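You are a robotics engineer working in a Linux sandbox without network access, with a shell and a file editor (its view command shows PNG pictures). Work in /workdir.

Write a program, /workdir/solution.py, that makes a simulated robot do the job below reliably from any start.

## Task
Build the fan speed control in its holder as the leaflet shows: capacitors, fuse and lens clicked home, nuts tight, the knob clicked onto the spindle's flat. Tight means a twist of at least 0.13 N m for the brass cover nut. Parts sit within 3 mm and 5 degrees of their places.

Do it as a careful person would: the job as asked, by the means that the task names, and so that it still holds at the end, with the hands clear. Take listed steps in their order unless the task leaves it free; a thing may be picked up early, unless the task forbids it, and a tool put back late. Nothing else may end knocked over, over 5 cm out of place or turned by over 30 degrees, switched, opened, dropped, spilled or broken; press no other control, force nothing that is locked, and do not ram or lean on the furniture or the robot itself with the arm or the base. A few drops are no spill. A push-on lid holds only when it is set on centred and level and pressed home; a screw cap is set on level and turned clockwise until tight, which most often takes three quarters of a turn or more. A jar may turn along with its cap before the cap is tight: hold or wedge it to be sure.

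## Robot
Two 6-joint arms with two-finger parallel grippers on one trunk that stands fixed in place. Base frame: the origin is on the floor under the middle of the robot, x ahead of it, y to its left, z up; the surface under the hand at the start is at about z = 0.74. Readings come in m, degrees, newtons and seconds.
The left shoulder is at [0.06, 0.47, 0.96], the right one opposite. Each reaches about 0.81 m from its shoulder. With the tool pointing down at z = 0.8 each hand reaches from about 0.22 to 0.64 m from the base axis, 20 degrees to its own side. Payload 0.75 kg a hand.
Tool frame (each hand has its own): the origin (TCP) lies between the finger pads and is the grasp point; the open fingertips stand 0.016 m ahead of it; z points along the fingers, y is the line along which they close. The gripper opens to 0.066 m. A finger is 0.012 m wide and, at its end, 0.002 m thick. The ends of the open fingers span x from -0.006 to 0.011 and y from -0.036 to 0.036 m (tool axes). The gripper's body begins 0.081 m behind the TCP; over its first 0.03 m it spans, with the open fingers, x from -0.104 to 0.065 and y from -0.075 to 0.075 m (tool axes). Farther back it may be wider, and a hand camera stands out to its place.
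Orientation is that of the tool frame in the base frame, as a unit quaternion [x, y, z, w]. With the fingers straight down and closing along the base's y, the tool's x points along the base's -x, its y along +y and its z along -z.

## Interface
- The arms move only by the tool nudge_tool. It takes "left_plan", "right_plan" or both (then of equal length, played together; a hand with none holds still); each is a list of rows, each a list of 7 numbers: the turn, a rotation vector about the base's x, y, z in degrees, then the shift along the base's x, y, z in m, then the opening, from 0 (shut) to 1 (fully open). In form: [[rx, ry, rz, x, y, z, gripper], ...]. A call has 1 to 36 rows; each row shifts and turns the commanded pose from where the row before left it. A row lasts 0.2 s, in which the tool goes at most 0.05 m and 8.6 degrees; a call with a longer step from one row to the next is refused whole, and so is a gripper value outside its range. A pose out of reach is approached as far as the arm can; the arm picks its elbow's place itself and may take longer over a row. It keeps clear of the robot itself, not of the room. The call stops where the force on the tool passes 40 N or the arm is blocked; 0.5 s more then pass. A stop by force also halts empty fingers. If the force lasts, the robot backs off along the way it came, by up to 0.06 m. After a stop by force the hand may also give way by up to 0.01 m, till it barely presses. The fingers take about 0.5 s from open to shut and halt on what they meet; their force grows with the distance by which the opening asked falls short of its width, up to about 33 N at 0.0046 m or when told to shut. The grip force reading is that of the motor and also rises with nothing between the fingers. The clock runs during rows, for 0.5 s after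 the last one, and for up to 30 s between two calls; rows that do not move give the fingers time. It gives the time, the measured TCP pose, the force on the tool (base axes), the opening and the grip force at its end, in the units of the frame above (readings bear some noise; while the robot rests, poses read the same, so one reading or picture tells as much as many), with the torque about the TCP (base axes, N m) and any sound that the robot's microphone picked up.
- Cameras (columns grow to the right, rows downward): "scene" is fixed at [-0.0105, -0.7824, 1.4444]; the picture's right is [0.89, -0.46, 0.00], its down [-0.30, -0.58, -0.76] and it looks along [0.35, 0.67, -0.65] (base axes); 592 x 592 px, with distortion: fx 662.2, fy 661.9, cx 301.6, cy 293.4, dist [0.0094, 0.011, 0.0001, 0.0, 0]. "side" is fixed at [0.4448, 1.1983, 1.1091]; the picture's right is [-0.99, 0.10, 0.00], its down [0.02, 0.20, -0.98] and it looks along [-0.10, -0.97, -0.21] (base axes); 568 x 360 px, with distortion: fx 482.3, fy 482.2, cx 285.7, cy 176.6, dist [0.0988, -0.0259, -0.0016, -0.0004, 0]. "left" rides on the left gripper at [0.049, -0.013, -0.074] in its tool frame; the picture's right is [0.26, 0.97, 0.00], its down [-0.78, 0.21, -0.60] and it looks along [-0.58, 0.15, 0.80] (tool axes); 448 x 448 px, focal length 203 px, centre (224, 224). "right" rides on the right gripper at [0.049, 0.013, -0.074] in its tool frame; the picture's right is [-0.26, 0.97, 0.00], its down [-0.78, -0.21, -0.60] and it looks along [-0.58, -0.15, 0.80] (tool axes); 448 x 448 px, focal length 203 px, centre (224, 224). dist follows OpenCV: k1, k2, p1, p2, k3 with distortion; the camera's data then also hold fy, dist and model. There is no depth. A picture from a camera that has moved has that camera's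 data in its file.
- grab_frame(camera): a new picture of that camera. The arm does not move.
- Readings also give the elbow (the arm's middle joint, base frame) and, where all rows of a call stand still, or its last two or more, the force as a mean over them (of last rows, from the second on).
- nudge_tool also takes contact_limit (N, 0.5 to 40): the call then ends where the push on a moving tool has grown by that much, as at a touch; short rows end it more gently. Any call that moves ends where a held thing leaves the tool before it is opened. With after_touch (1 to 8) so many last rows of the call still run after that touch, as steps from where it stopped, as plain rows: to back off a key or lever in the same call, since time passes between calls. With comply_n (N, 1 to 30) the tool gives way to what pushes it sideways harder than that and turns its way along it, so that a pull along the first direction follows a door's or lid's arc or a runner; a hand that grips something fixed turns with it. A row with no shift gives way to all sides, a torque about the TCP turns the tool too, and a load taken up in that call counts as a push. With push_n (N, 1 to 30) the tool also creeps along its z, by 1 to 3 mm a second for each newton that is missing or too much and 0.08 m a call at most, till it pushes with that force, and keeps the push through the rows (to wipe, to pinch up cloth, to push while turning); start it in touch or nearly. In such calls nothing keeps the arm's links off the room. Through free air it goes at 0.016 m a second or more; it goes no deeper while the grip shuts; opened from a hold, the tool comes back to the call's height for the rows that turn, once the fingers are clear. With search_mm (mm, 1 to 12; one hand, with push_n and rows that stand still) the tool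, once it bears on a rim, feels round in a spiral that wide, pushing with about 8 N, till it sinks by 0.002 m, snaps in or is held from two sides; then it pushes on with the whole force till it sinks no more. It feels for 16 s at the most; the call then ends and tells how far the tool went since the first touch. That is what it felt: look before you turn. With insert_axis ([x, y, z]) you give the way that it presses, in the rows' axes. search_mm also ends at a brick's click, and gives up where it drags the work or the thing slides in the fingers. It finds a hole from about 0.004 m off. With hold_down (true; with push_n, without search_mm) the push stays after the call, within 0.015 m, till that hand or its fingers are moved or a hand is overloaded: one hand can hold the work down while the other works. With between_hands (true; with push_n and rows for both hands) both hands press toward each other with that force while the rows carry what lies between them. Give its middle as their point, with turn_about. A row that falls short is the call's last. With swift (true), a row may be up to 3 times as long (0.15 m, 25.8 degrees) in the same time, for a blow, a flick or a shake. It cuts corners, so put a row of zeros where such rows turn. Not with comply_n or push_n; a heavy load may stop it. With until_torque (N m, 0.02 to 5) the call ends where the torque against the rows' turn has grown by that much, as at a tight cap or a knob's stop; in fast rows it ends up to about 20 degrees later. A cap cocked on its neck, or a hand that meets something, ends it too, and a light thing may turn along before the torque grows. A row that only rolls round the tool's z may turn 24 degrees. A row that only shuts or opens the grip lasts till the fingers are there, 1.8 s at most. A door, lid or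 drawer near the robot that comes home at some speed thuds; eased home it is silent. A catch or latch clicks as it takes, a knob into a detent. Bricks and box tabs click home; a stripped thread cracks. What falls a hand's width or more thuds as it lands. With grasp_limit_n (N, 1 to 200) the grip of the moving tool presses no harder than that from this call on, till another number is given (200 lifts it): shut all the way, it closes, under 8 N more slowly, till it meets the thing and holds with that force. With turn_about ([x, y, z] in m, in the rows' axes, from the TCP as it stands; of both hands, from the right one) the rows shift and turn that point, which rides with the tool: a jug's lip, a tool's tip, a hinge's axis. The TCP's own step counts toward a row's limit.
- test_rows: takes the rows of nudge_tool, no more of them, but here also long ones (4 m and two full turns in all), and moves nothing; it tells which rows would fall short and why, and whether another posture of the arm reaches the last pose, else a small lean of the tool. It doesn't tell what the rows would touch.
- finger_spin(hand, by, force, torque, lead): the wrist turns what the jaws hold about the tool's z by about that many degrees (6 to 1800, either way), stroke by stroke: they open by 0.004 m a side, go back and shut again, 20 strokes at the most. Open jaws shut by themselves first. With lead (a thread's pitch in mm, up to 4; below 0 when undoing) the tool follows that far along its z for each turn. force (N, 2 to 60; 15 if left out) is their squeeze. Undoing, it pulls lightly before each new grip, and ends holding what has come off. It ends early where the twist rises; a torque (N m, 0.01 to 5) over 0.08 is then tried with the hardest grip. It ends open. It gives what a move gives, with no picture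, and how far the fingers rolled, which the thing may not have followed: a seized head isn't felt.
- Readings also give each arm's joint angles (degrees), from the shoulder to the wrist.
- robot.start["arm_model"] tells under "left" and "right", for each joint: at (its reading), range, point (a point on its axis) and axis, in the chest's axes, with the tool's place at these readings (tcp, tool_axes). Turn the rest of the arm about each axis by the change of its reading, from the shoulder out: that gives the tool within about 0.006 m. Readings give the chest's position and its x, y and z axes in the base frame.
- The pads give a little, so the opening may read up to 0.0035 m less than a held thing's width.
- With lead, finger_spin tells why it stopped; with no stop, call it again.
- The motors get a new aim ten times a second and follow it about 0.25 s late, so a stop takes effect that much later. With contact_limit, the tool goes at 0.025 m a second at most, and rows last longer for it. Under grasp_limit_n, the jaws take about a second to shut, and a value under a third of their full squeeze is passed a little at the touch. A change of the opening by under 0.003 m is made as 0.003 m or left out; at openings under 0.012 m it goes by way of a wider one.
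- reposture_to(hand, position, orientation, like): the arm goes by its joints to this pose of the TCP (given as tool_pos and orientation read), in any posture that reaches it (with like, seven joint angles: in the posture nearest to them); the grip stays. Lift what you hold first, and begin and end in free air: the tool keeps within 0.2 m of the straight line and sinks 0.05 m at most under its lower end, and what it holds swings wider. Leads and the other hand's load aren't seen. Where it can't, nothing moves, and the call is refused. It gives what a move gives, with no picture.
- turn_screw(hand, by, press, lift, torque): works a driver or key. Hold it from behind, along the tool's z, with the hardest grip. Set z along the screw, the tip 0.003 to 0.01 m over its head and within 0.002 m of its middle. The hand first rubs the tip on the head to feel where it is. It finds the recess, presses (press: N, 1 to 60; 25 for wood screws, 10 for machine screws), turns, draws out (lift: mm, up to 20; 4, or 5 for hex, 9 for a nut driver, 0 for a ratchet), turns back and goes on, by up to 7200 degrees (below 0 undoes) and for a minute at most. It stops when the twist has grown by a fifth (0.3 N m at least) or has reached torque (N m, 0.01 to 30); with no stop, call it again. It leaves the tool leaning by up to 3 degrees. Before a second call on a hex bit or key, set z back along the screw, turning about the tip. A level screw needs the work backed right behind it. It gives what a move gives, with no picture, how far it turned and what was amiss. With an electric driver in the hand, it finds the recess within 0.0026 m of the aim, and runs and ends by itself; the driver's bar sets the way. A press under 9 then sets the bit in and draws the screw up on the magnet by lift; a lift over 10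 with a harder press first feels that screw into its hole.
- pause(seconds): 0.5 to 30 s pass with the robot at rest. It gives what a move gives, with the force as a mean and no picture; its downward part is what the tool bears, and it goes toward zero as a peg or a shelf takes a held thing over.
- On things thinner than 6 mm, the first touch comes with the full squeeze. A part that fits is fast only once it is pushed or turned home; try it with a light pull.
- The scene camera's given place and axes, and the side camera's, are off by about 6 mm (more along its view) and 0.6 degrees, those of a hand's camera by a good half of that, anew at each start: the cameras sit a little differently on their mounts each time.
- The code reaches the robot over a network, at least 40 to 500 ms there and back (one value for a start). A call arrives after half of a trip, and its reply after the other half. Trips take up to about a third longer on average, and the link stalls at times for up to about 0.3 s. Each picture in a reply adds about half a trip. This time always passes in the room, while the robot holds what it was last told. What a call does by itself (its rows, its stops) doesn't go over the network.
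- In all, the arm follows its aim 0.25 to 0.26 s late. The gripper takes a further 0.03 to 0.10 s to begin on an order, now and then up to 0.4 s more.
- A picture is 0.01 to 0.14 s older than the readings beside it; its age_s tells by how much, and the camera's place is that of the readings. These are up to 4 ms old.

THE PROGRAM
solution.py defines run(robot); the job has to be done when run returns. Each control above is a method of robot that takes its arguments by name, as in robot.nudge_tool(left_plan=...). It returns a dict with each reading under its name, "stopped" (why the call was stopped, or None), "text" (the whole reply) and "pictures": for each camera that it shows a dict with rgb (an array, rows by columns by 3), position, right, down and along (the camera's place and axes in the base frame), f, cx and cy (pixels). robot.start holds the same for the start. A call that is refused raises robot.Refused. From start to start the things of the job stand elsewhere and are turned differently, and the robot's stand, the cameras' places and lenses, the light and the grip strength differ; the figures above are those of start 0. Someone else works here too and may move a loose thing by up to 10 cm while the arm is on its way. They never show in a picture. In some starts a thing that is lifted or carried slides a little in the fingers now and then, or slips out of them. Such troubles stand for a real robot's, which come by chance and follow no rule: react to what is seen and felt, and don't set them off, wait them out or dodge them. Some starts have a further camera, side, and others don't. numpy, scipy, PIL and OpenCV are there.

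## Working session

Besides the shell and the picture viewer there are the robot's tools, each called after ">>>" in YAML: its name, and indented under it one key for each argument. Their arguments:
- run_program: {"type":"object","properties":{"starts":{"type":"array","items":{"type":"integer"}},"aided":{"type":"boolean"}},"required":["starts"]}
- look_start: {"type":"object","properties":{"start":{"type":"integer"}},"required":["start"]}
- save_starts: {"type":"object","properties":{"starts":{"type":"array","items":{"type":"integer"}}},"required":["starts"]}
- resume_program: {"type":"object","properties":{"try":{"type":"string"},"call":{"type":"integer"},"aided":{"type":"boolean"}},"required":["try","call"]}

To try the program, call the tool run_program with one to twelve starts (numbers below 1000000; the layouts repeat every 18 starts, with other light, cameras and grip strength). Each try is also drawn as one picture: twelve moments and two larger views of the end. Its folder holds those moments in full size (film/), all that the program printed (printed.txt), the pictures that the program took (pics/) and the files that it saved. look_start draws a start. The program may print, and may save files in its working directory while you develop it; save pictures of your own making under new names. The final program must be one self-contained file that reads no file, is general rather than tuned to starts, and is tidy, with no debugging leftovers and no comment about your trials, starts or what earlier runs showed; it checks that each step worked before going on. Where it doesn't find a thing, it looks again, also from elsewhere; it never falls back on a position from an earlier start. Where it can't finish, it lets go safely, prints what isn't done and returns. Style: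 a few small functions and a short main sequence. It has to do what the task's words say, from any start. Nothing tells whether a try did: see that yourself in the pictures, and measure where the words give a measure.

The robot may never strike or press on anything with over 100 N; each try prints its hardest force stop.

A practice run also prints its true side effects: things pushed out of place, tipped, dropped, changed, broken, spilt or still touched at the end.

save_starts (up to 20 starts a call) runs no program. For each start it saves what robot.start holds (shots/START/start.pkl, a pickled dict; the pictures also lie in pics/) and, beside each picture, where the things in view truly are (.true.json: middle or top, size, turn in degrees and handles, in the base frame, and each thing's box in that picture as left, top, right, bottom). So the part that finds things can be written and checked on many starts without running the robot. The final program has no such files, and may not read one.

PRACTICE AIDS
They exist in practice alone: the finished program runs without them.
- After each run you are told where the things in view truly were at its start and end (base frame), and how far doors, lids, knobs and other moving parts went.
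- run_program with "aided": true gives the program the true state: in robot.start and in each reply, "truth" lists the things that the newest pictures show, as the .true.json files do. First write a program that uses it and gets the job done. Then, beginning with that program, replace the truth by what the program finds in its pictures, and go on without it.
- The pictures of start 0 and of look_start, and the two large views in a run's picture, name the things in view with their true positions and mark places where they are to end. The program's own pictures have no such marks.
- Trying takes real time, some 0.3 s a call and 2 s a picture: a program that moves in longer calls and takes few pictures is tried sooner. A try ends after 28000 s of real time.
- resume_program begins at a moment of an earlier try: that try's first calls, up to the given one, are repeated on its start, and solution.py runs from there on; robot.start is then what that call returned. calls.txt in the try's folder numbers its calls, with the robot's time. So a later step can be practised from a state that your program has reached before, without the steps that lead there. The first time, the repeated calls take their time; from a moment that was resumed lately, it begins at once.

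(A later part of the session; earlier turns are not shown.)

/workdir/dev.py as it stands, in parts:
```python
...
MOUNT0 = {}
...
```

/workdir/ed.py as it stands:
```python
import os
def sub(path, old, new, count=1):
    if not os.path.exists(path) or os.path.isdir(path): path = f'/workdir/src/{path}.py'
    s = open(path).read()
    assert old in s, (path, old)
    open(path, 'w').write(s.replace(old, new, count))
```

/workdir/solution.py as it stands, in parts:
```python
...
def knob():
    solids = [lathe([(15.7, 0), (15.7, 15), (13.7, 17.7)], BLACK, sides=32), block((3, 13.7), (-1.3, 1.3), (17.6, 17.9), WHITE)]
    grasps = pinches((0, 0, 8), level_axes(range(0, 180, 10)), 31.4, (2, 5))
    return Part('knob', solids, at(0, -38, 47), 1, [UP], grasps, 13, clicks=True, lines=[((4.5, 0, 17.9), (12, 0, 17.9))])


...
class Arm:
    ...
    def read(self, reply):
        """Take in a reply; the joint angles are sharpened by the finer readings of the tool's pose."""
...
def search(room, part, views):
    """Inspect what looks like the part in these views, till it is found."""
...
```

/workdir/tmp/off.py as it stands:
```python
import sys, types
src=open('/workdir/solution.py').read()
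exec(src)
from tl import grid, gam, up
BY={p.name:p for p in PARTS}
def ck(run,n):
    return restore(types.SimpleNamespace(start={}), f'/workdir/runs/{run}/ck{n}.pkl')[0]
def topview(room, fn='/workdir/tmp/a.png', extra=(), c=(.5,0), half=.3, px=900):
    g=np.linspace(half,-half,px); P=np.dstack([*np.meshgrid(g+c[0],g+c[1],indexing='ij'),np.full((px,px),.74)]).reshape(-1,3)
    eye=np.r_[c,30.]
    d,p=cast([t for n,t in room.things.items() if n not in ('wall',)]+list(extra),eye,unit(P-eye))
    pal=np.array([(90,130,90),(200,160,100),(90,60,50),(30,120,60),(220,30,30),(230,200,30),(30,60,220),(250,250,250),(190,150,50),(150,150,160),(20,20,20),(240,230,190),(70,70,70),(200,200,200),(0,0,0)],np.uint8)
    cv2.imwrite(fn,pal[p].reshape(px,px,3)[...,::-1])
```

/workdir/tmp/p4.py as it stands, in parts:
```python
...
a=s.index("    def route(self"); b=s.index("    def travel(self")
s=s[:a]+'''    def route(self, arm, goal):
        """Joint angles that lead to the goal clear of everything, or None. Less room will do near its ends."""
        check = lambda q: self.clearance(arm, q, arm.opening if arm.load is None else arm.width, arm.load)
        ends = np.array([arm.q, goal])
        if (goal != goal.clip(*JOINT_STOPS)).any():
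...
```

```bash
cd /workdir && cat > tmp/e41.py <<'EOF'
s = open('src/geo.py').read()
doc = '''"""Builds the fan speed control in its holder: capacitors, fuse, contact disc, spindle, spring, cover, nuts, lens, knob.

Both arms are first calibrated by looking at the base with their hand cameras. Each part is found by fitting a model
of it to pictures, is carried to its place (by way of the table where no one grasp serves), is felt home with short
strokes, and is checked by its click, by pictures or by the twist that it takes. A step that fails is begun anew.
"""

'''
if not s.startswith('"""'): open('src/geo.py', 'w').write(doc + s)
EOF
./py tmp/e41.py
cat > mkfinal.py <<'EOF'
import re, ast, builtins, sys
out = sys.argv[1] if len(sys.argv) > 1 else 'solution.py'
text = ''.join(open(f'/workdir/src/{n}.py').read() for n in open('/workdir/order').read().split())
lines = [l for l in text.split('\n') if not re.match(r'\s*((if fit|for view in views): )?(report|checkpoint)\(', l)]
text = '\n'.join(lines)
assert not re.search(r'report\(|checkpoint|mmdeg|describe|truth|MOUNT0', text)
tree = ast.parse(text)
stored = {n.id for n in ast.walk(tree) if isinstance(n, ast.Name) and isinstance(n.ctx, ast.Store)} | {n.name for n in ast.walk(tree) if isinstance(n, (ast.FunctionDef, ast.ClassDef, ast.ExceptHandler))} | {n.arg for n in ast.walk(tree) if isinstance(n, ast.arg)} | {(a.asname or a.name) for n in ast.walk(tree) if isinstance(n, (ast.Import, ast.ImportFrom)) for a in n.names}
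loaded = {n.id for n in ast.walk(tree) if isinstance(n, ast.Name) and isinstance(n.ctx, ast.Load)}
attrs = {n.attr for n in ast.walk(tree) if isinstance(n, ast.Attribute) and isinstance(n.ctx, ast.Load)}
print('undefined', loaded - stored - set(dir(builtins)))
print('unused', sorted(n for n in stored - loaded - attrs if n))
print('unused attrs', {n.attr for n in ast.walk(tree) if isinstance(n, ast.Attribute) and isinstance(n.ctx, ast.Store)} - attrs)
for f in ast.walk(tree):
    if isinstance(f, ast.FunctionDef):
        st = {n.id for n in ast.walk(f) if isinstance(n, ast.Name) and isinstance(n.ctx, ast.Store)} | {a.arg for a in f.args.args}
        ld = {n.id for n in ast.walk(f) if isinstance(n, ast.Name) and isinstance(n.ctx, ast.Load)}
        if st - ld - {'_', 'self'}: print('  in', f.name, st - ld - {'_', 'self'})
print('long lines', [(k + 1, len(l)) for k, l in enumerate(lines) if len(l) > 130])
open(out, 'w').write(text); print(len(lines), 'lines')
EOF
./py mkfinal.py tmp/final_try.py; ./mk dev.py; tail -22 tmp/t3b.out | cut -c1-200
```

```text
undefined set()
unused ['_', '__init__']
unused attrs {'owner'}
long lines [(377, 141), (569, 131), (576, 142), (1406, 133), (1447, 141), (1451, 149), (1545, 131), (1859, 132)]
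2088 lines
2232 solution.py
red capa 2.6s r w26+20 [h18 t38 top]>[h-0 t52 low] q12=59,63 lean0.0
fuse     3.6s r w34+13 [h67 t24 top]>[h90 t30 top] | l w26+20 [h-90 t37 top]>[h-90 t52 low] q12=67,43 lean0.0
contact  13.3s l w56+10 [h-139 t7 top]>[h-95 t8 top] | r w56+10 [h25 t30 top]>[h70 t30 top] q12=53,65 lean0.0
spindle  0.3s r w6+20 [h-62 t30 top]>[h60 t30 top] q12=50,68 lean0.0
spring   5.4s r w13+20 [h-43 t30 top]>[h-0 t30 top] q12=52,64 lean0.0
cover    2.0s l w54+12 [h-6 t23 top]>[h-0 t23 top] | r w54+12 [h-0 t23 top]>[h-0 t23 top] q12=53,55 lean0.0
near nut 2.2s r w18+20 [h-21 t37 low]>[h-0 t52 top] q12=48,78 lean0.0 | sweep r 135 h105 t30 low q2=39 | sweep r 50 h65 t20 low q2=54
far nut  1.1s r w18+20 [h39 t30 low]>[h-0 t60 top] q12=59,59 lean0.0 | sweep r 75 h70 t40 low q2=39 | sweep r 50 h60 t35 low q2=36
lens     0.6s r w16+20 [h47 t38 top]>[h60 t38 top] q12=58,50 lean0.0
knob     0.6s r w31+20 [h45 t30 top]>[h10 t30 top] q12=46,69 lean0.0
== 032_start67 [ 0.5649 -0.0137]
blue cap 9.7s r w34+20 [h42 t15 top]>[h90 t15 top] | l w34+20 [h-90 t45 low]>[h-1 t45 top] q12=68,38 lean2.0
yellow c 24.1s r w30+20 [h-40 t7 top]>[h-135 t8 top] | r w21+20 [h-45 t37 top]>[h-0 t53 low] | l w11+20 [h-90 t45 low]>[h-87 t45 top] q12=67,40 lean2.0
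red capa 4.0s r w26+20 [h26 t23 low]>[h105 t23 low] | l w26+20 [h-75 t37 low]>[h1 t52 top] q12=60,61 lean0.0
fuse     5.4s r w34+20 [h-169 t15 top]>[h105 t15 top] | l w34+20 [h-75 t37 top]>[h-89 t52 low] q12=65,49 lean0.0
contact  0.3s r w56+10 [h-17 t38 top]>[h91 t38 top] q12=65,44 lean0.0
spindle  0.3s r w6+20 [h-44 t37 top]>[h76 t38 top] q12=57,58 lean0.0
spring   1.8s r w13+20 [h47 t30 top]>[h16 t30 top] q12=55,58 lean0.0
cover    1.7s l w54+12 [h-112 t23 top]>[h-0 t23 top] | r w54+12 [h-0 t38 top]>[h1 t38 top] q12=55,57 lean0.0
near nut 2.1s r w18+13 [h85 t30 low]>[h76 t60 top] q12=50,78 lean0.0 | sweep r 105 h95 t35 low q2=41 | sweep r 50 h70 t30 low q2=52
far nut  1.0s r w18+20 [h-145 t30 top]>[h61 t60 low] q12=58,60 lean0.0 | sweep r 35 h55 t40 low q2=36 | sweep r 25 h50 t40 low q2=32
lens     1.1s r w16+20 [h-31 t45 top]>[h31 t45 top] q12=62,46 lean0.0
```

```bash
cd /workdir && pkill -f t3.py; grep -n owner *.py tmp/*.py src/*.py | grep -v "^solution\|final_try" | head -3; ./py -c "
from ed import sub
sub('solid', '        self.owner = np.concatenate([np.full(len(s.edges), k) for k, s in enumerate(solids)])\n', '')
"; ./mk dev.py; rm -rf src_033pre; cp -r src src_033; df -h /workdir | tail -1; du -sh runs
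```

```text
bb.py:26:            cam=v['cam']; o=sh.owner[idx]; u=(P/MM-B[o,:,0])/(B[o,:,1]-B[o,:,0]); uv=proj(cam,P)[0]
tmp/sol_t.py:166:        self.owner = np.concatenate([np.full(len(s.edges), k) for k, s in enumerate(solids)])
src/solid.py:45:        self.owner = np.concatenate([np.full(len(s.edges), k) for k, s in enumerate(solids)])
2231 solution.py
/dev/vda        252G   11G   71G  14% /
8.8G	runs
```

>>> run_program:
  starts: [72,75,76,80,81,82,79,73,99,85,89,97]

```text
start 72: the program ran to its end; ended at 2836 s after 992 calls; force stops 0; side effects: none; picture: runs/033_start72/film.png
truly, at the start (base frame, m): white contact disc middle [0.331, 0.109, 0.744], turned 63.0 degrees; wiper spindle middle [0.313, -0.277, 0.781], turned 120.0 degrees; pressure spring middle [0.466, -0.449, 0.748], turned -44.0 degrees; cream cover middle [0.467, 0.299, 0.763], turned 19.0 degrees; red film capacitor middle [0.258, -0.293, 0.745], turned 155.0 degrees; yellow film capacitor middle [0.297, -0.087, 0.746], turned 49.0 degrees; blue film capacitor middle [0.323, -0.168, 0.747], turned 114.0 degrees; porcelain fuse carrier middle [0.412, -0.508, 0.746], turned -105.0 degrees; brass cover nut middle [0.293, -0.432, 0.749], turned -112.0 degrees; brass cover nut middle [0.445, -0.26, 0.749], turned 38.0 degrees; red lamp lens middle [0.486, -0.341, 0.747], turned -94.0 degrees; black pointer knob middle [0.339, -0.477, 0.756], turned -92.0 degrees; speed control base middle [0.415, -0.07, 0.779], turned -90.0 degrees; speed control leaflet middle [0.567, -0.069, 0.887], turned -88.0 degrees; speed control parts board middle [0.368, -0.339, 0.751], turned -80.0 degrees
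truly, at the end (base frame, m): white contact disc middle [0.415, -0.108, 0.764], turned -92.0 degrees; wiper spindle middle [0.422, -0.108, 0.791], turned -91.0 degrees; pressure spring middle [0.415, -0.108, 0.786], turned -52.0 degrees; cream cover middle [0.415, -0.07, 0.783], turned -91.0 degrees; red film capacitor middle [0.386, -0.028, 0.773], turned 90.0 degrees; yellow film capacitor middle [0.414, -0.028, 0.774], turned 90.0 degrees; blue film capacitor middle [0.443, -0.029, 0.776], turned 90.0 degrees; porcelain fuse carrier middle [0.415, 0.001, 0.775], turned 90.0 degrees; brass cover nut middle [0.459, -0.062, 0.81], turned 98.0 degrees; brass cover nut middle [0.371, -0.062, 0.81], turned 74.0 degrees; red lamp lens middle [0.432, -0.018, 0.805], turned -112.0 degrees; black pointer knob middle [0.415, -0.108, 0.818], turned -93.0 degrees; speed control parts board middle [0.366, -0.337, 0.751], turned -80.0 degrees; motor parts board middle [0.335, 0.745, 0.752], turned -90.0 degrees; light switch rocker middle [0.636, -0.55, 1.193], turned to 7.0 degrees (shut -7.0, open 7.0)
truly, parts that move: light switch rocker turns from -7 (shut) to 7 (open) degrees: 7 at the start, 7 to 7 on the way, 7 at the end

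start 75: the program ran to its end; ended at 2643 s after 952 calls; force stops 0; side effects: none; picture: runs/033_start75/film.png
truly, at the start (base frame, m): white contact disc middle [0.284, -0.045, 0.744], turned 137.0 degrees; wiper spindle middle [0.522, -0.414, 0.769], turned 38.0 degrees; pressure spring middle [0.325, -0.123, 0.748], turned 165.0 degrees; cream cover middle [0.368, 0.162, 0.763], turned -53.0 degrees; red film capacitor middle [0.269, -0.45, 0.745], turned 115.0 degrees; yellow film capacitor middle [0.278, -0.085, 0.751], turned 40.0 degrees; blue film capacitor middle [0.328, -0.066, 0.749], turned -118.0 degrees; porcelain fuse carrier middle [0.464, -0.484, 0.746], turned -90.0 degrees; brass cover nut middle [0.385, -0.192, 0.749], turned -1.0 degrees; brass cover nut middle [0.308, -0.327, 0.752], turned 178.0 degrees; red lamp lens middle [0.465, -0.265, 0.759], turned -85.0 degrees; black pointer knob middle [0.397, -0.31, 0.761], turned 0.0 degrees; speed control base middle [0.415, -0.07, 0.779], turned -90.0 degrees; speed control leaflet middle [0.565, -0.077, 0.887], turned -90.0 degrees; speed control parts board middle [0.404, -0.321, 0.751], turned -87.0 degrees
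truly, at the end (base frame, m): white contact disc middle [0.414, -0.108, 0.764], turned -91.0 degrees; wiper spindle middle [0.422, -0.108, 0.791], turned -90.0 degrees; pressure spring middle [0.414, -0.108, 0.786], turned -31.0 degrees; cream cover middle [0.415, -0.069, 0.783], turned -91.0 degrees; red film capacitor middle [0.387, -0.028, 0.773], turned 89.0 degrees; yellow film capacitor middle [0.415, -0.028, 0.775], turned -91.0 degrees; blue film capacitor middle [0.444, -0.029, 0.776], turned 89.0 degrees; porcelain fuse carrier middle [0.416, 0.001, 0.775], turned 89.0 degrees; brass cover nut middle [0.371, -0.062, 0.81], turned 175.0 degrees; brass cover nut middle [0.459, -0.063, 0.81], turned 12.0 degrees; red lamp lens middle [0.432, -0.018, 0.805], turned 12.0 degrees; black pointer knob middle [0.415, -0.108, 0.818], turned -91.0 degrees; speed control parts board middle [0.403, -0.324, 0.751], turned -86.0 degrees; light switch rocker middle [0.636, -0.55, 1.193], turned to 7.0 degrees (shut -7.0, open 7.0); motor parts board middle [0.335, 0.745, 0.752], turned -90.0 degrees
truly, parts that move: light switch rocker turns from -7 (shut) to 7 (open) degrees: 7 at the start, 7 to 7 on the way, 7 at the end

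start 76: the program ran to its end; ended at 2884 s after 972 calls; force stops 0; side effects: none; picture: runs/033_start76/film.png
truly, at the start (base frame, m): white contact disc middle [0.405, 0.188, 0.744], turned 25.0 degrees; wiper spindle middle [0.463, -0.379, 0.769], turned 55.0 degrees; pressure spring middle [0.454, -0.239, 0.76], turned 132.0 degrees; cream cover middle [0.46, 0.36, 0.763], turned -35.0 degrees; red film capacitor middle [0.476, 0.199, 0.745], turned -49.0 degrees; yellow film capacitor middle [0.551, -0.237, 0.746], turned 6.0 degrees; blue film capacitor middle [0.325, -0.137, 0.747], turned -38.0 degrees; porcelain fuse carrier middle [0.52, -0.103, 0.747], turned 38.0 degrees; brass cover nut middle [0.402, -0.09, 0.749], turned -51.0 degrees; brass cover nut middle [0.55, -0.174, 0.749], turned -170.0 degrees; red lamp lens middle [0.375, -0.041, 0.747], turned -94.0 degrees; black pointer knob middle [0.333, -0.295, 0.749], turned 60.0 degrees; speed control base middle [0.465, 0.03, 0.779], turned -90.0 degrees; speed control parts board middle [0.44, -0.235, 0.751], turned -90.0 degrees; speed control leaflet middle [0.621, 0.03, 0.887], turned -90.0 degrees
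truly, at the end (base frame, m): white contact disc middle [0.465, -0.008, 0.764], turned -89.0 degrees; wiper spindle middle [0.472, -0.008, 0.791], turned -90.0 degrees; pressure spring middle [0.465, -0.008, 0.786], turned 167.0 degrees; cream cover middle [0.465, 0.03, 0.783], turned -90.0 degrees; red film capacitor middle [0.436, 0.073, 0.773], turned 90.0 degrees; yellow film capacitor middle [0.464, 0.072, 0.775], turned 90.0 degrees; blue film capacitor middle [0.493, 0.072, 0.776], turned 90.0 degrees; porcelain fuse carrier middle [0.465, 0.101, 0.775], turned 90.0 degrees; brass cover nut middle [0.421, 0.038, 0.81], turned 46.0 degrees; brass cover nut middle [0.509, 0.038, 0.81], turned 47.0 degrees; red lamp lens middle [0.481, 0.082, 0.805], turned -69.0 degrees; black pointer knob middle [0.465, -0.008, 0.818], turned -91.0 degrees; speed control parts board middle [0.44, -0.235, 0.751], turned -90.0 degrees
truly, parts that move: light switch rocker turns from -7 (shut) to 7 (open) degrees: 7 at the start, 7 to 7 on the way, 7 at the end

start 80: the program ran to its end; ended at 2676 s after 1020 calls; force stops 0; side effects: none; picture: runs/033_start80/film.png
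truly, at the start (base frame, m): white contact disc middle [0.34, -0.151, 0.744], turned 52.0 degrees; wiper spindle middle [0.465, -0.186, 0.769], turned -143.0 degrees; pressure spring middle [0.324, -0.394, 0.746], turned 102.0 degrees; cream cover middle [0.401, 0.223, 0.763], turned 64.0 degrees; red film capacitor middle [0.424, -0.467, 0.757], turned 153.0 degrees; yellow film capacitor middle [0.331, -0.239, 0.746], turned -10.0 degrees; blue film capacitor middle [0.432, -0.508, 0.747], turned 36.0 degrees; porcelain fuse carrier middle [0.359, -0.424, 0.758], turned -142.0 degrees; brass cover nut middle [0.557, -0.447, 0.749], turned -142.0 degrees; brass cover nut middle [0.407, -0.332, 0.761], turned 89.0 degrees; red lamp lens middle [0.328, -0.166, 0.756], turned -27.0 degrees; black pointer knob middle [0.569, -0.39, 0.749], turned 101.0 degrees; speed control base middle [0.465, -0.07, 0.779], turned -90.0 degrees; speed control parts board middle [0.418, -0.366, 0.751], turned -78.0 degrees; speed control leaflet middle [0.621, -0.08, 0.887], turned -89.0 degrees
truly, at the end (base frame, m): white contact disc middle [0.465, -0.109, 0.764], turned -90.0 degrees; wiper spindle middle [0.472, -0.107, 0.791], turned -85.0 degrees; pressure spring middle [0.464, -0.108, 0.786], turned 165.0 degrees; cream cover middle [0.465, -0.071, 0.783], turned -90.0 degrees; red film capacitor middle [0.436, -0.028, 0.773], turned 90.0 degrees; yellow film capacitor middle [0.464, -0.028, 0.775], turned -90.0 degrees; blue film capacitor middle [0.493, -0.029, 0.776], turned 90.0 degrees; porcelain fuse carrier middle [0.465, 0.001, 0.774], turned 90.0 degrees; brass cover nut middle [0.509, -0.063, 0.81], turned 21.0 degrees; brass cover nut middle [0.421, -0.062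, 0.81], turned 104.0 degrees; red lamp lens middle [0.481, -0.019, 0.805], turned 71.0 degrees; black pointer knob middle [0.464, -0.108, 0.818], turned -90.0 degrees; speed control parts board middle [0.418, -0.366, 0.751], turned -78.0 degrees; motor parts board middle [0.385, 0.745, 0.752], turned -90.0 degrees

start 81: the program ran to its end; ended at 3239 s after 1145 calls; force stops 0; side effects: none; picture: runs/033_start81/film.png
truly, at the start (base frame, m): white contact disc middle [0.465, 0.225, 0.744], turned 130.0 degrees; wiper spindle middle [0.417, -0.23, 0.769], turned -173.0 degrees; pressure spring middle [0.632, -0.245, 0.748], turned -32.0 degrees; cream cover middle [0.629, 0.441, 0.763], turned 31.0 degrees; red film capacitor middle [0.541, -0.15, 0.757], turned 171.0 degrees; yellow film capacitor middle [0.438, 0.016, 0.746], turned -161.0 degrees; blue film capacitor middle [0.452, -0.278, 0.754], turned -161.0 degrees; porcelain fuse carrier middle [0.654, -0.298, 0.746], turned 95.0 degrees; brass cover nut middle [0.632, -0.179, 0.749], turned -145.0 degrees; brass cover nut middle [0.49, -0.348, 0.749], turned 124.0 degrees; red lamp lens middle [0.571, -0.339, 0.747], turned -65.0 degrees; black pointer knob middle [0.612, -0.04, 0.749], turned 28.0 degrees; speed control parts board middle [0.54, -0.185, 0.751], turned -90.0 degrees; speed control base middle [0.565, 0.08, 0.779], turned -90.0 degrees; speed control leaflet middle [0.721, 0.08, 0.887], turned -90.0 degrees
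truly, at the end (base frame, m): white contact disc middle [0.565, 0.042, 0.764], turned -91.0 degrees; wiper spindle middle [0.572, 0.043, 0.791], turned -88.0 degrees; pressure spring middle [0.565, 0.042, 0.786], turned 26.0 degrees; cream cover middle [0.565, 0.08, 0.783], turned -91.0 degrees; red film capacitor middle [0.536, 0.123, 0.773], turned 90.0 degrees; yellow film capacitor middle [0.564, 0.123, 0.775], turned 90.0 degrees; blue film capacitor middle [0.593, 0.122, 0.776], turned -90.0 degrees; porcelain fuse carrier middle [0.565, 0.151, 0.775], turned 90.0 degrees; brass cover nut middle [0.521, 0.089, 0.81], turned 22.0 degrees; brass cover nut middle [0.609, 0.088, 0.81], turned -7.0 degrees; red lamp lens middle [0.582, 0.132, 0.805], turned -31.0 degrees; black pointer knob middle [0.565, 0.042, 0.818], turned -90.0 degrees
truly, parts that move: light switch rocker turns from -7 (shut) to 7 (open) degrees: 7 at the start, 7 to 7 on the way, 7 at the end

start 82: the program ran to its end; ended at 2411 s after 962 calls; force stops 0; side effects: none; picture: runs/033_start82/film.png
truly, at the start (base frame, m): white contact disc middle [0.386, -0.096, 0.744], turned -3.0 degrees; wiper spindle middle [0.463, -0.398, 0.781], turned -23.0 degrees; pressure spring middle [0.488, -0.468, 0.76], turned -1.0 degrees; cream cover middle [0.532, 0.274, 0.763], turned -62.0 degrees; red film capacitor middle [0.63, -0.327, 0.745], turned 103.0 degrees; yellow film capacitor middle [0.459, -0.21, 0.746], turned -162.0 degrees; blue film capacitor middle [0.399, -0.279, 0.759], turned 3.0 degrees; porcelain fuse carrier middle [0.396, -0.184, 0.746], turned 50.0 degrees; brass cover nut middle [0.354, 0.054, 0.749], turned -143.0 degrees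; brass cover nut middle [0.402, -0.009, 0.749], turned 51.0 degrees; red lamp lens middle [0.485, -0.341, 0.759], turned 97.0 degrees; black pointer knob middle [0.551, -0.254, 0.757], turned -77.0 degrees; speed control base middle [0.515, -0.07, 0.779], turned -90.0 degrees; speed control leaflet middle [0.664, -0.06, 0.887], turned -90.0 degrees; speed control parts board middle [0.47, -0.363, 0.751], turned -88.0 degrees
truly, at the end (base frame, m): white contact disc middle [0.516, -0.108, 0.764], turned -89.0 degrees; wiper spindle middle [0.523, -0.108, 0.791], turned -92.0 degrees; pressure spring middle [0.516, -0.108, 0.786], turned 15.0 degrees; cream cover middle [0.516, -0.07, 0.783], turned -90.0 degrees; red film capacitor middle [0.486, -0.028, 0.773], turned 90.0 degrees; yellow film capacitor middle [0.514, -0.028, 0.775], turned -90.0 degrees; blue film capacitor middle [0.543, -0.028, 0.776], turned 90.0 degrees; porcelain fuse carrier middle [0.515, 0.001, 0.775], turned 90.0 degrees; brass cover nut middle [0.559, -0.061, 0.81], turned -69.0 degrees; brass cover nut middle [0.471, -0.062, 0.81], turned 33.0 degrees; red lamp lens middle [0.531, -0.018, 0.805], turned -162.0 degrees; black pointer knob middle [0.516, -0.108, 0.818], turned -92.0 degrees; speed control parts board middle [0.47, -0.363, 0.751], turned -88.0 degrees

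start 79: the program ran to its end; ended at 3377 s after 1263 calls; force stops 0; side effects: none; picture: runs/033_start79/film.png
truly, at the start (base frame, m): white contact disc middle [0.432, 0.097, 0.744], turned -117.0 degrees; wiper spindle middle [0.453, -0.165, 0.769], turned -13.0 degrees; pressure spring middle [0.396, 0.122, 0.746], turned -119.0 degrees; cream cover middle [0.515, 0.315, 0.763], turned 69.0 degrees; red film capacitor middle [0.477, -0.099, 0.745], turned -107.0 degrees; yellow film capacitor middle [0.598, -0.308, 0.758], turned -173.0 degrees; blue film capacitor middle [0.579, -0.389, 0.747], turned -164.0 degrees; porcelain fuse carrier middle [0.621, -0.132, 0.755], turned 0.0 degrees; brass cover nut middle [0.422, -0.248, 0.749], turned 54.0 degrees; brass cover nut middle [0.554, -0.201, 0.761], turned -139.0 degrees; red lamp lens middle [0.516, -0.224, 0.759], turned -151.0 degrees; black pointer knob middle [0.435, -0.103, 0.749], turned 10.0 degrees; speed control parts board middle [0.54, -0.235, 0.751], turned -90.0 degrees; speed control base middle [0.565, 0.03, 0.779], turned -90.0 degrees; speed control leaflet middle [0.718, 0.047, 0.887], turned -91.0 degrees
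truly, at the end (base frame, m): white contact disc middle [0.565, -0.008, 0.764], turned -91.0 degrees; wiper spindle middle [0.572, -0.008, 0.791], turned -91.0 degrees; pressure spring middle [0.564, -0.008, 0.786], turned -23.0 degrees; cream cover middle [0.565, 0.03, 0.783], turned -91.0 degrees; red film capacitor middle [0.536, 0.072, 0.773], turned 89.0 degrees; yellow film capacitor middle [0.564, 0.072, 0.775], turned -91.0 degrees; blue film capacitor middle [0.593, 0.072, 0.776], turned 89.0 degrees; porcelain fuse carrier middle [0.565, 0.101, 0.775], turned -91.0 degrees; brass cover nut middle [0.521, 0.038, 0.81], turned 42.0 degrees; brass cover nut middle [0.609, 0.037, 0.81], turned 150.0 degrees; red lamp lens middle [0.582, 0.082, 0.805], turned -18.0 degrees; black pointer knob middle [0.565, -0.008, 0.818], turned -91.0 degrees; speed control parts board middle [0.54, -0.235, 0.751], turned -90.0 degrees
truly, parts that move: light switch rocker turns from -7 (shut) to 7 (open) degrees: 7 at the start, 7 to 7 on the way, 7 at the end

start 73: the program ran to its end; ended at 3177 s after 1188 calls; force stops 0; side effects: none; picture: runs/033_start73/film.png
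truly, at the start (base frame, m): white contact disc middle [0.439, 0.241, 0.744], turned -16.0 degrees; wiper spindle middle [0.545, -0.19, 0.781], turned 72.0 degrees; pressure spring middle [0.624, -0.107, 0.746], turned -4.0 degrees; cream cover middle [0.582, 0.271, 0.763], turned -92.0 degrees; red film capacitor middle [0.433, -0.307, 0.745], turned 79.0 degrees; yellow film capacitor middle [0.444, 0.071, 0.746], turned 56.0 degrees; blue film capacitor middle [0.417, -0.264, 0.747], turned -14.0 degrees; porcelain fuse carrier middle [0.437, -0.212, 0.746], turned -61.0 degrees; brass cover nut middle [0.638, -0.337, 0.749], turned -51.0 degrees; brass cover nut middle [0.637, -0.219, 0.749], turned -147.0 degrees; red lamp lens middle [0.682, -0.303, 0.747], turned -85.0 degrees; black pointer knob middle [0.463, -0.011, 0.749], turned 153.0 degrees; speed control parts board middle [0.54, -0.235, 0.751], turned -90.0 degrees; speed control base middle [0.565, 0.03, 0.779], turned -90.0 degrees
truly, at the end (base frame, m): white contact disc middle [0.564, -0.008, 0.764], turned -91.0 degrees; wiper spindle middle [0.572, -0.008, 0.791], turned -91.0 degrees; pressure spring middle [0.564, -0.008, 0.786], turned 170.0 degrees; cream cover middle [0.565, 0.03, 0.783], turned -89.0 degrees; red film capacitor middle [0.536, 0.073, 0.773], turned 90.0 degrees; yellow film capacitor middle [0.564, 0.073, 0.775], turned 90.0 degrees; blue film capacitor middle [0.593, 0.073, 0.776], turned 90.0 degrees; porcelain fuse carrier middle [0.564, 0.101, 0.775], turned 90.0 degrees; brass cover nut middle [0.521, 0.038, 0.81], turned 52.0 degrees; brass cover nut middle [0.609, 0.038, 0.81], turned 39.0 degrees; red lamp lens middle [0.58, 0.082, 0.805], turned -158.0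 degrees; black pointer knob middle [0.565, -0.008, 0.818], turned -91.0 degrees; speed control parts board middle [0.541, -0.235, 0.751], turned -91.0 degrees
truly, parts that move: light switch rocker turns from -7 (shut) to 7 (open) degrees: 7 at the start, 7 to 7 on the way, 7 at the end

start 99: the program ran to its end; ended at 3247 s after 1218 calls; force stops 0; side effects: none; picture: runs/033_start99/film.png
truly, at the start (base frame, m): white contact disc middle [0.465, 0.225, 0.744], turned 130.0 degrees; wiper spindle middle [0.417, -0.23, 0.769], turned -173.0 degrees; pressure spring middle [0.632, -0.245, 0.748], turned -32.0 degrees; cream cover middle [0.629, 0.441, 0.763], turned 31.0 degrees; red film capacitor middle [0.541, -0.15, 0.757], turned 171.0 degrees; yellow film capacitor middle [0.438, 0.016, 0.746], turned -161.0 degrees; blue film capacitor middle [0.452, -0.278, 0.754], turned -161.0 degrees; porcelain fuse carrier middle [0.654, -0.298, 0.746], turned 95.0 degrees; brass cover nut middle [0.632, -0.179, 0.749], turned -145.0 degrees; brass cover nut middle [0.49, -0.348, 0.749], turned 124.0 degrees; red lamp lens middle [0.571, -0.339, 0.747], turned -65.0 degrees; black pointer knob middle [0.612, -0.04, 0.749], turned 28.0 degrees; speed control base middle [0.565, 0.08, 0.779], turned -90.0 degrees; speed control leaflet middle [0.721, 0.08, 0.887], turned -90.0 degrees
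truly, at the end (base frame, m): white contact disc middle [0.565, 0.042, 0.764], turned -89.0 degrees; wiper spindle middle [0.573, 0.043, 0.791], turned -87.0 degrees; pressure spring middle [0.565, 0.043, 0.786], turned 40.0 degrees; cream cover middle [0.565, 0.081, 0.783], turned -90.0 degrees; red film capacitor middle [0.536, 0.123, 0.773], turned 90.0 degrees; yellow film capacitor middle [0.564, 0.123, 0.775], turned 90.0 degrees; blue film capacitor middle [0.593, 0.123, 0.776], turned -90.0 degrees; porcelain fuse carrier middle [0.565, 0.152, 0.775], turned 90.0 degrees; brass cover nut middle [0.609, 0.089, 0.81], turned 32.0 degrees; brass cover nut middle [0.521, 0.089, 0.81], turned 67.0 degrees; red lamp lens middle [0.581, 0.133, 0.805], turned -104.0 degrees; black pointer knob middle [0.565, 0.043, 0.818], turned -89.0 degrees
truly, parts that move: light switch rocker turns from -7 (shut) to 7 (open) degrees: 7 at the start, 7 to 7 on the way, 7 at the end

start 85: the program ran to its end; ended at 2226 s after 789 calls; force stops 0; side effects: rg cover on the floor; picture: runs/033_start85/film.png
truly, at the start (base frame, m): white contact disc middle [0.44, -0.001, 0.744], turned 162.0 degrees; wiper spindle middle [0.48, -0.113, 0.769], turned 151.0 degrees; pressure spring middle [0.65, -0.426, 0.748], turned -120.0 degrees; cream cover middle [0.522, 0.265, 0.763], turned 158.0 degrees; red film capacitor middle [0.669, -0.31, 0.745], turned 115.0 degrees; yellow film capacitor middle [0.411, -0.099, 0.746], turned 49.0 degrees; blue film capacitor middle [0.526, -0.361, 0.759], turned 134.0 degrees; porcelain fuse carrier middle [0.429, -0.352, 0.746], turned -170.0 degrees; brass cover nut middle [0.642, -0.372, 0.749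], turned 84.0 degrees; brass cover nut middle [0.414, -0.293, 0.749], turned -145.0 degrees; red lamp lens middle [0.478, -0.276, 0.759], turned 61.0 degrees; black pointer knob middle [0.57, -0.141, 0.749], turned 166.0 degrees; speed control base middle [0.565, -0.02, 0.779], turned -90.0 degrees; speed control leaflet middle [0.723, 0.066, 0.887], turned -91.0 degrees; speed control parts board middle [0.54, -0.285, 0.751], turned -90.0 degrees
truly, at the end (base frame, m): white contact disc middle [0.565, -0.058, 0.764], turned -90.0 degrees; wiper spindle middle [0.573, -0.058, 0.791], turned -89.0 degrees; pressure spring middle [0.566, -0.058, 0.786], turned -148.0 degrees; cream cover middle [0.3, 0.125, 0.039], turned 164.0 degrees; red film capacitor middle [0.536, 0.022, 0.773], turned 90.0 degrees; yellow film capacitor middle [0.564, 0.022, 0.775], turned -90.0 degrees; blue film capacitor middle [0.593, 0.022, 0.776], turned 90.0 degrees; porcelain fuse carrier middle [0.565, 0.051, 0.775], turned 90.0 degrees; brass cover nut middle [0.642, -0.372, 0.749], turned 84.0 degrees; brass cover nut middle [0.414, -0.293, 0.749], turned -145.0 degrees; red lamp lens middle [0.478, -0.276, 0.759], turned 61.0 degrees; black pointer knob middle [0.57, -0.141, 0.749], turned 166.0 degrees; motor parts board middle [0.485, 0.795, 0.752], turned -90.0 degrees; speed control parts board middle [0.54, -0.285, 0.751], turned -90.0 degrees; speed control leaflet middle [0.723, 0.066, 0.887], turned -91.0 degrees
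truly, parts that move: light switch rocker turns from -7 (shut) to 7 (open) degrees: 7 at the start, 7 to 7 on the way, 7 at the end

start 89: the program ran to its end; ended at 709 s after 254 calls; force stops 0; side effects: none; picture: runs/033_start89/film.png
truly, at the start (base frame, m): white contact disc middle [0.408, -0.097, 0.744], turned -116.0 degrees; wiper spindle middle [0.647, -0.306, 0.769], turned 74.0 degrees; pressure spring middle [0.453, -0.461, 0.748], turned 1.0 degrees; cream cover middle [0.504, 0.209, 0.763], turned 77.0 degrees; red film capacitor middle [0.53, -0.265, 0.757], turned 148.0 degrees; yellow film capacitor middle [0.467, -0.003, 0.746], turned -34.0 degrees; blue film capacitor middle [0.632, -0.373, 0.75], turned 68.0 degrees; porcelain fuse carrier middle [0.651, -0.432, 0.746], turned 6.0 degrees; brass cover nut middle [0.42, -0.188, 0.749], turned 101.0 degrees; brass cover nut middle [0.476, -0.084, 0.749], turned 33.0 degrees; red lamp lens middle [0.609, -0.477, 0.747], turned 128.0 degrees; black pointer knob middle [0.435, -0.286, 0.749], turned -45.0 degrees; speed control parts board middle [0.54, -0.335, 0.751], turned -90.0 degrees; speed control base middle [0.565, -0.07, 0.779], turned -90.0 degrees; speed control leaflet middle [0.722, -0.053, 0.887], turned -89.0 degrees
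truly, at the end (base frame, m): white contact disc middle [0.408, -0.097, 0.744], turned -116.0 degrees; wiper spindle middle [0.647, -0.306, 0.769], turned 74.0 degrees; pressure spring middle [0.453, -0.461, 0.748], turned 1.0 degrees; cream cover middle [0.449, 0.063, 0.764], turned -147.0 degrees; red film capacitor middle [0.529, -0.265, 0.757], turned 148.0 degrees; yellow film capacitor middle [0.407, 0.111, 0.746], turned -142.0 degrees; blue film capacitor middle [0.593, -0.029, 0.776], turned 90.0 degrees; porcelain fuse carrier middle [0.651, -0.432, 0.746], turned 6.0 degrees; brass cover nut middle [0.422, -0.185, 0.749], turned 15.0 degrees; brass cover nut middle [0.476, -0.084, 0.749], turned 33.0 degrees; red lamp lens middle [0.609, -0.477, 0.747], turned 128.0 degrees; black pointer knob middle [0.435, -0.286, 0.749], turned -45.0 degrees; speed control base middle [0.565, -0.07, 0.779], turned -90.0 degrees; speed control leaflet middle [0.722, -0.053, 0.887], turned -89.0 degrees; speed control parts board middle [0.54, -0.335, 0.751], turned -90.0 degrees
truly, parts that move: light switch rocker turns from -7 (shut) to 7 (open) degrees: 7 at the start, 7 to 7 on the way, 7 at the end

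start 97: the program ran to its end; ended at 3399 s after 1212 calls; force stops 0; side effects: none; picture: runs/033_start97/film.png
truly, at the start (base frame, m): white contact disc middle [0.432, 0.097, 0.744], turned -117.0 degrees; wiper spindle middle [0.453, -0.165, 0.769], turned -13.0 degrees; pressure spring middle [0.396, 0.122, 0.746], turned -119.0 degrees; cream cover middle [0.515, 0.315, 0.763], turned 69.0 degrees; red film capacitor middle [0.477, -0.099, 0.745], turned -107.0 degrees; yellow film capacitor middle [0.598, -0.308, 0.758], turned -173.0 degrees; blue film capacitor middle [0.579, -0.389, 0.747], turned -164.0 degrees; porcelain fuse carrier middle [0.621, -0.132, 0.755], turned 0.0 degrees; brass cover nut middle [0.422, -0.248, 0.749], turned 54.0 degrees; brass cover nut middle [0.554, -0.201, 0.761], turned -139.0 degrees; red lamp lens middle [0.516, -0.224, 0.759], turned -151.0 degrees; black pointer knob middle [0.435, -0.103, 0.749], turned 10.0 degrees; speed control parts board middle [0.54, -0.235, 0.751], turned -90.0 degrees; speed control base middle [0.565, 0.03, 0.779], turned -90.0 degrees; speed control leaflet middle [0.718, 0.047, 0.887], turned -91.0 degrees
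truly, at the end (base frame, m): white contact disc middle [0.565, -0.008, 0.764], turned -89.0 degrees; wiper spindle middle [0.572, -0.008, 0.791], turned -89.0 degrees; pressure spring middle [0.565, -0.009, 0.786], turned 22.0 degrees; cream cover middle [0.565, 0.03, 0.783], turned -91.0 degrees; red film capacitor middle [0.536, 0.072, 0.773], turned 90.0 degrees; yellow film capacitor middle [0.564, 0.071, 0.775], turned 90.0 degrees; blue film capacitor middle [0.593, 0.072, 0.776], turned 90.0 degrees; porcelain fuse carrier middle [0.565, 0.101, 0.775], turned 90.0 degrees; brass cover nut middle [0.521, 0.038, 0.81], turned 38.0 degrees; brass cover nut middle [0.609, 0.037, 0.81], turned 169.0 degrees; red lamp lens middle [0.582, 0.082, 0.805], turned -6.0 degrees; black pointer knob middle [0.565, -0.008, 0.818], turned -90.0 degrees; speed control parts board middle [0.54, -0.235, 0.751], turned -90.0 degrees
truly, parts that move: light switch rocker turns from -7 (shut) to 7 (open) degrees: 7 at the start, 7 to 7 on the way, 7 at the end
```

```bash
cd /workdir; for d in runs/033_start*; do echo "== $d"; grep "SETBACK\|ABORT\|Traceback\|takes a twist\|built\|Not fitted\|^real" $d/printed.txt | cut -c1-150; done
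```

```text
== runs/033_start72
 1314 SETBACK the cover has turned in the fingers
 1322 SETBACK the left arm met with trouble: stopped in row 10 (left hand): the held thing left the tool; the commanded pose is now the measured one
The near nut takes a twist of 0.17 N m.
The far nut takes a twist of 0.18 N m.
The fan speed control is built.
real 3454.6834416389465 cpu 324.74826924
== runs/033_start73
The near nut takes a twist of 0.16 N m.
The far nut takes a twist of 0.18 N m.
The fan speed control is built.
real 3809.0102586746216 cpu 242.971071297
== runs/033_start75
The near nut takes a twist of 0.20 N m.
The far nut takes a twist of 0.18 N m.
The fan speed control is built.
real 3302.1136989593506 cpu 282.238586171
== runs/033_start76
The near nut takes a twist of 0.21 N m.
The far nut takes a twist of 0.18 N m.
The fan speed control is built.
real 3415.722491502762 cpu 244.361244754
== runs/033_start79
 1412 SETBACK the spring is not to be seen
The near nut takes a twist of 0.19 N m.
The far nut takes a twist of 0.18 N m.
The fan speed control is built.
real 3870.502799987793 cpu 282.735673937
== runs/033_start80
The near nut takes a twist of 0.23 N m.
The far nut takes a twist of 0.18 N m.
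The fan speed control is built.
real 3411.012925863266 cpu 257.152068545
== runs/033_start81
The near nut takes a twist of 0.20 N m.
The far nut takes a twist of 0.18 N m.
The fan speed control is built.
real 3704.7205278873444 cpu 237.367780426
== runs/033_start82
The near nut takes a twist of 0.18 N m.
The far nut takes a twist of 0.16 N m.
The fan speed control is built.
real 3279.1464211940765 cpu 214.698531506
== runs/033_start85
 1575 SETBACK the spindle does not go home
 1870 SETBACK the left arm met with trouble: stopped in row 21 (left hand): the held thing left the tool; the commanded pose is now the measured one
 1968 SETBACK the cover is not to be seen
 2032 SETBACK the cover is not to be seen
 2097 SETBACK the cover is not to be seen
 2161 SETBACK the cover is not to be seen
 2225 SETBACK the cover is not to be seen
ABORT ('SETBACK', 7)
real 2605.1429102420807 cpu 208.205815753
== runs/033_start89
  434 SETBACK the left hand comes down on something
  444 SETBACK the left hand comes down on something
  563 SETBACK the fingers missed the yellow capacitor
  625 SETBACK the fingers missed the yellow capacitor
  679 SETBACK the fingers missed the yellow capacitor
  709 SETBACK the yellow capacitor is not where it was
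ABORT ('SETBACK', 1)
real 1155.0124509334564 cpu 180.561992732
== runs/033_start97
 1218 SETBACK the contact disc does not sit right
The near nut takes a twist of 0.17 N m.
The far nut takes a twist of 0.24 N m.
The fan speed control is built.
real 3907.5226044654846 cpu 253.038471319
== runs/033_start99
The near nut takes a twist of 0.20 N m.
The far nut takes a twist of 0.20 N m.
 2993 SETBACK the spindle does not point the right way
The fan speed control is built.
real 3799.3680901527405 cpu 233.64890548
```

```bash
cd /workdir && ./w 033_start89 150 800 170; echo; grep -n "done spring" runs/033_start85/printed.txt
```

```text
 162 find cover [(0.79, 0.62)]
 162 find contact disc [(0.7, 0.39)]
 162 find knob [(0.66, 0.49)]
 162 find blue capacitor [(0.61, 0.97)]
 162 find yellow capacitor [(0.71, 0.95)]
 162 find red capacitor [(0.68, 0.72)]
 162 find fuse [(0.59, 0.81)]
 162 find near nut [(0.64, 0.62), (0.6, 0.54)]
 162 find far nut [(0.6, 0.54), (0.6, 0.54)]
 162 find spindle [(0.66, 0.32)]
 162 find lens [(0.62, 0.77)]
 162 find spring [(0.75, 0.47)]
 162 CK 86 known
 213 inspect blue capacitor 3 0.69 0.88
 213 neighbour tray 0.61 755.3 [ 0.34 -0.29 -0.09 -0. -0. 0.18]
 213 neighbour fuse 0.61 400.14 [ 0.22 0.29 -0.06 0. 0. -0.44]
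 213 carry blue capacitor right 33.6 h-22 t10 top h165 t23 top False
 230 approach blue capacitor 0.74 [ 0.3 0.02 0.06 0. -0. -0.07]
 249 gripped 33.0 33.6
 251 load blue capacitor 1 [0.44 0.65 0.72] [ 1.05 0.24 0.54 0.22 -0. -0.41]
 273 put [ 0.96 1. 1.75 0.18 -0.06 0.25]
 286 inspect blue capacitor 3 0.7 0.84
 286 neighbour tray 0.65 827.62 [0.3 0.31 0.04 0. 0. 0.02]
 286 neighbour far nut 0.54 278.88 [-0.33 0. 0.03 -0. -0. 0.84]
 286 carry blue capacitor right 33.6 h-15 t45 low h-1 t45 top True
 297 approach blue capacitor 0.82 [-0.31 -0.19 -0.18 -0. -0.03 -0.56]
 306 gripped 33.0 33.6
 309 load blue capacitor 1 [0.47 0.62 0.69] [-0.54 -0. -0.28 0.05 0. -0.23]
 321 load blue capacitor 0 [0.62 0.63 0.77] [-0. 0. 0. -0. 0. 0.]
 332 load blue capacitor 0 [0.65 0.68 0.7 ] [ 0. 0. 0. 0. -0. -0.]
 337 peck [0. 0.] [-0.01 1.28 7.05 0.48 -0.63 0.11] [-8.7 -7.7 6.7]
 339 press 8 6.67 [-0.1 3.6 14.3]
 341 press 15 6.27 [-2.6 0.1 18.6]
 348 peck [-0. 0.] [ 0.27 0.38 6.58 0.32 -0.7 0.25] [-4.3 -2.5 9.4]
 350 press 8 5.96 [-4.7 -1.8 12.3]
 352 SOUND ['heard: snap']
 352 press 15 1.18 [-4.8 -4.4 16.5]
 358 CK 145 done blue capacitor
 371 inspect yellow capacitor 3 0.8 1.04
 371 carry yellow capacitor left 20.9 h-35 t38 top h-0 t53 low False
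 403 approach yellow capacitor 0.79 [-0.71 0.05 -0.11 -0. 0. 0.15]
 415 gripped 21.0 20.9
 417 load yellow capacitor 1 [0.22 0.54 0.54] [ 0.7 -0.55 0.38 0.28 0. -0.6 ]
 434 SETBACK the left hand comes down on something
 434 CK 166 setback
 444 SETBACK the left hand comes down on something
 444 CK 170 setback
 456 put [-0.36 1.24 -0.06 0.07 0.21 0.14]
 475 inspect yellow capacitor 3 0.36 -0.06
 496 find yellow capacitor [(0.64, 0.76)]
 520 inspect yellow capacitor 3 0.59 0.96
 520 carry yellow capacitor right 20.9 h61 t37 top h-0 t52 low False
 538 approach yellow capacitor 0.39 [-2.4 1.69 -0.06 0. 0. -3.53]
 561 gripped 28.4 20.9
 563 SETBACK the fingers missed the yellow capacitor
 563 CK 210 setback
 585 inspect yellow capacitor 3 0.73 0.93
 585 neighbour cover 0.11 259.48 [ 0.91 0.1 -0. 0. -0. 1.08]
 585 carry yellow capacitor left 20.9 h59 t38 top h-0 t52 low False
 600 approach yellow capacitor 0.81 [-2.17 0.95 -0.11 -0. -0. 0.78]
 623 gripped 28.6 20.9
 625 SETBACK the fingers missed the yellow capacitor
 625 CK 228 setback
 640 inspect yellow capacitor 3 0.78 0.84
 640 carry yellow capacitor left 20.9 h61 t37 top h-0 t52 low False
 653 approach yellow capacitor 0.78 [ 0.08 0.23 -0.14 -0. -0.01 -0.15]
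 676 gripped 28.7 20.9
 679 SETBACK the fingers missed the yellow capacitor
 679 CK 245 setback
 694 inspect yellow capacitor 3 0.78 0.84
 694 neighbour cover 0.13 290.93 [-0.95 0.02 0. -0. -0. 0.09]
 694 carry yellow capacitor left 20.9 h60 t37 top h-0 t52 low False
 709 approach yellow capacitor 0.11 [ 0.3 -0.53 0. 0. -0. -1.1 ]
 709 SETBACK the yellow capacitor is not where it was

363: 1797 CK 583 done spring
```

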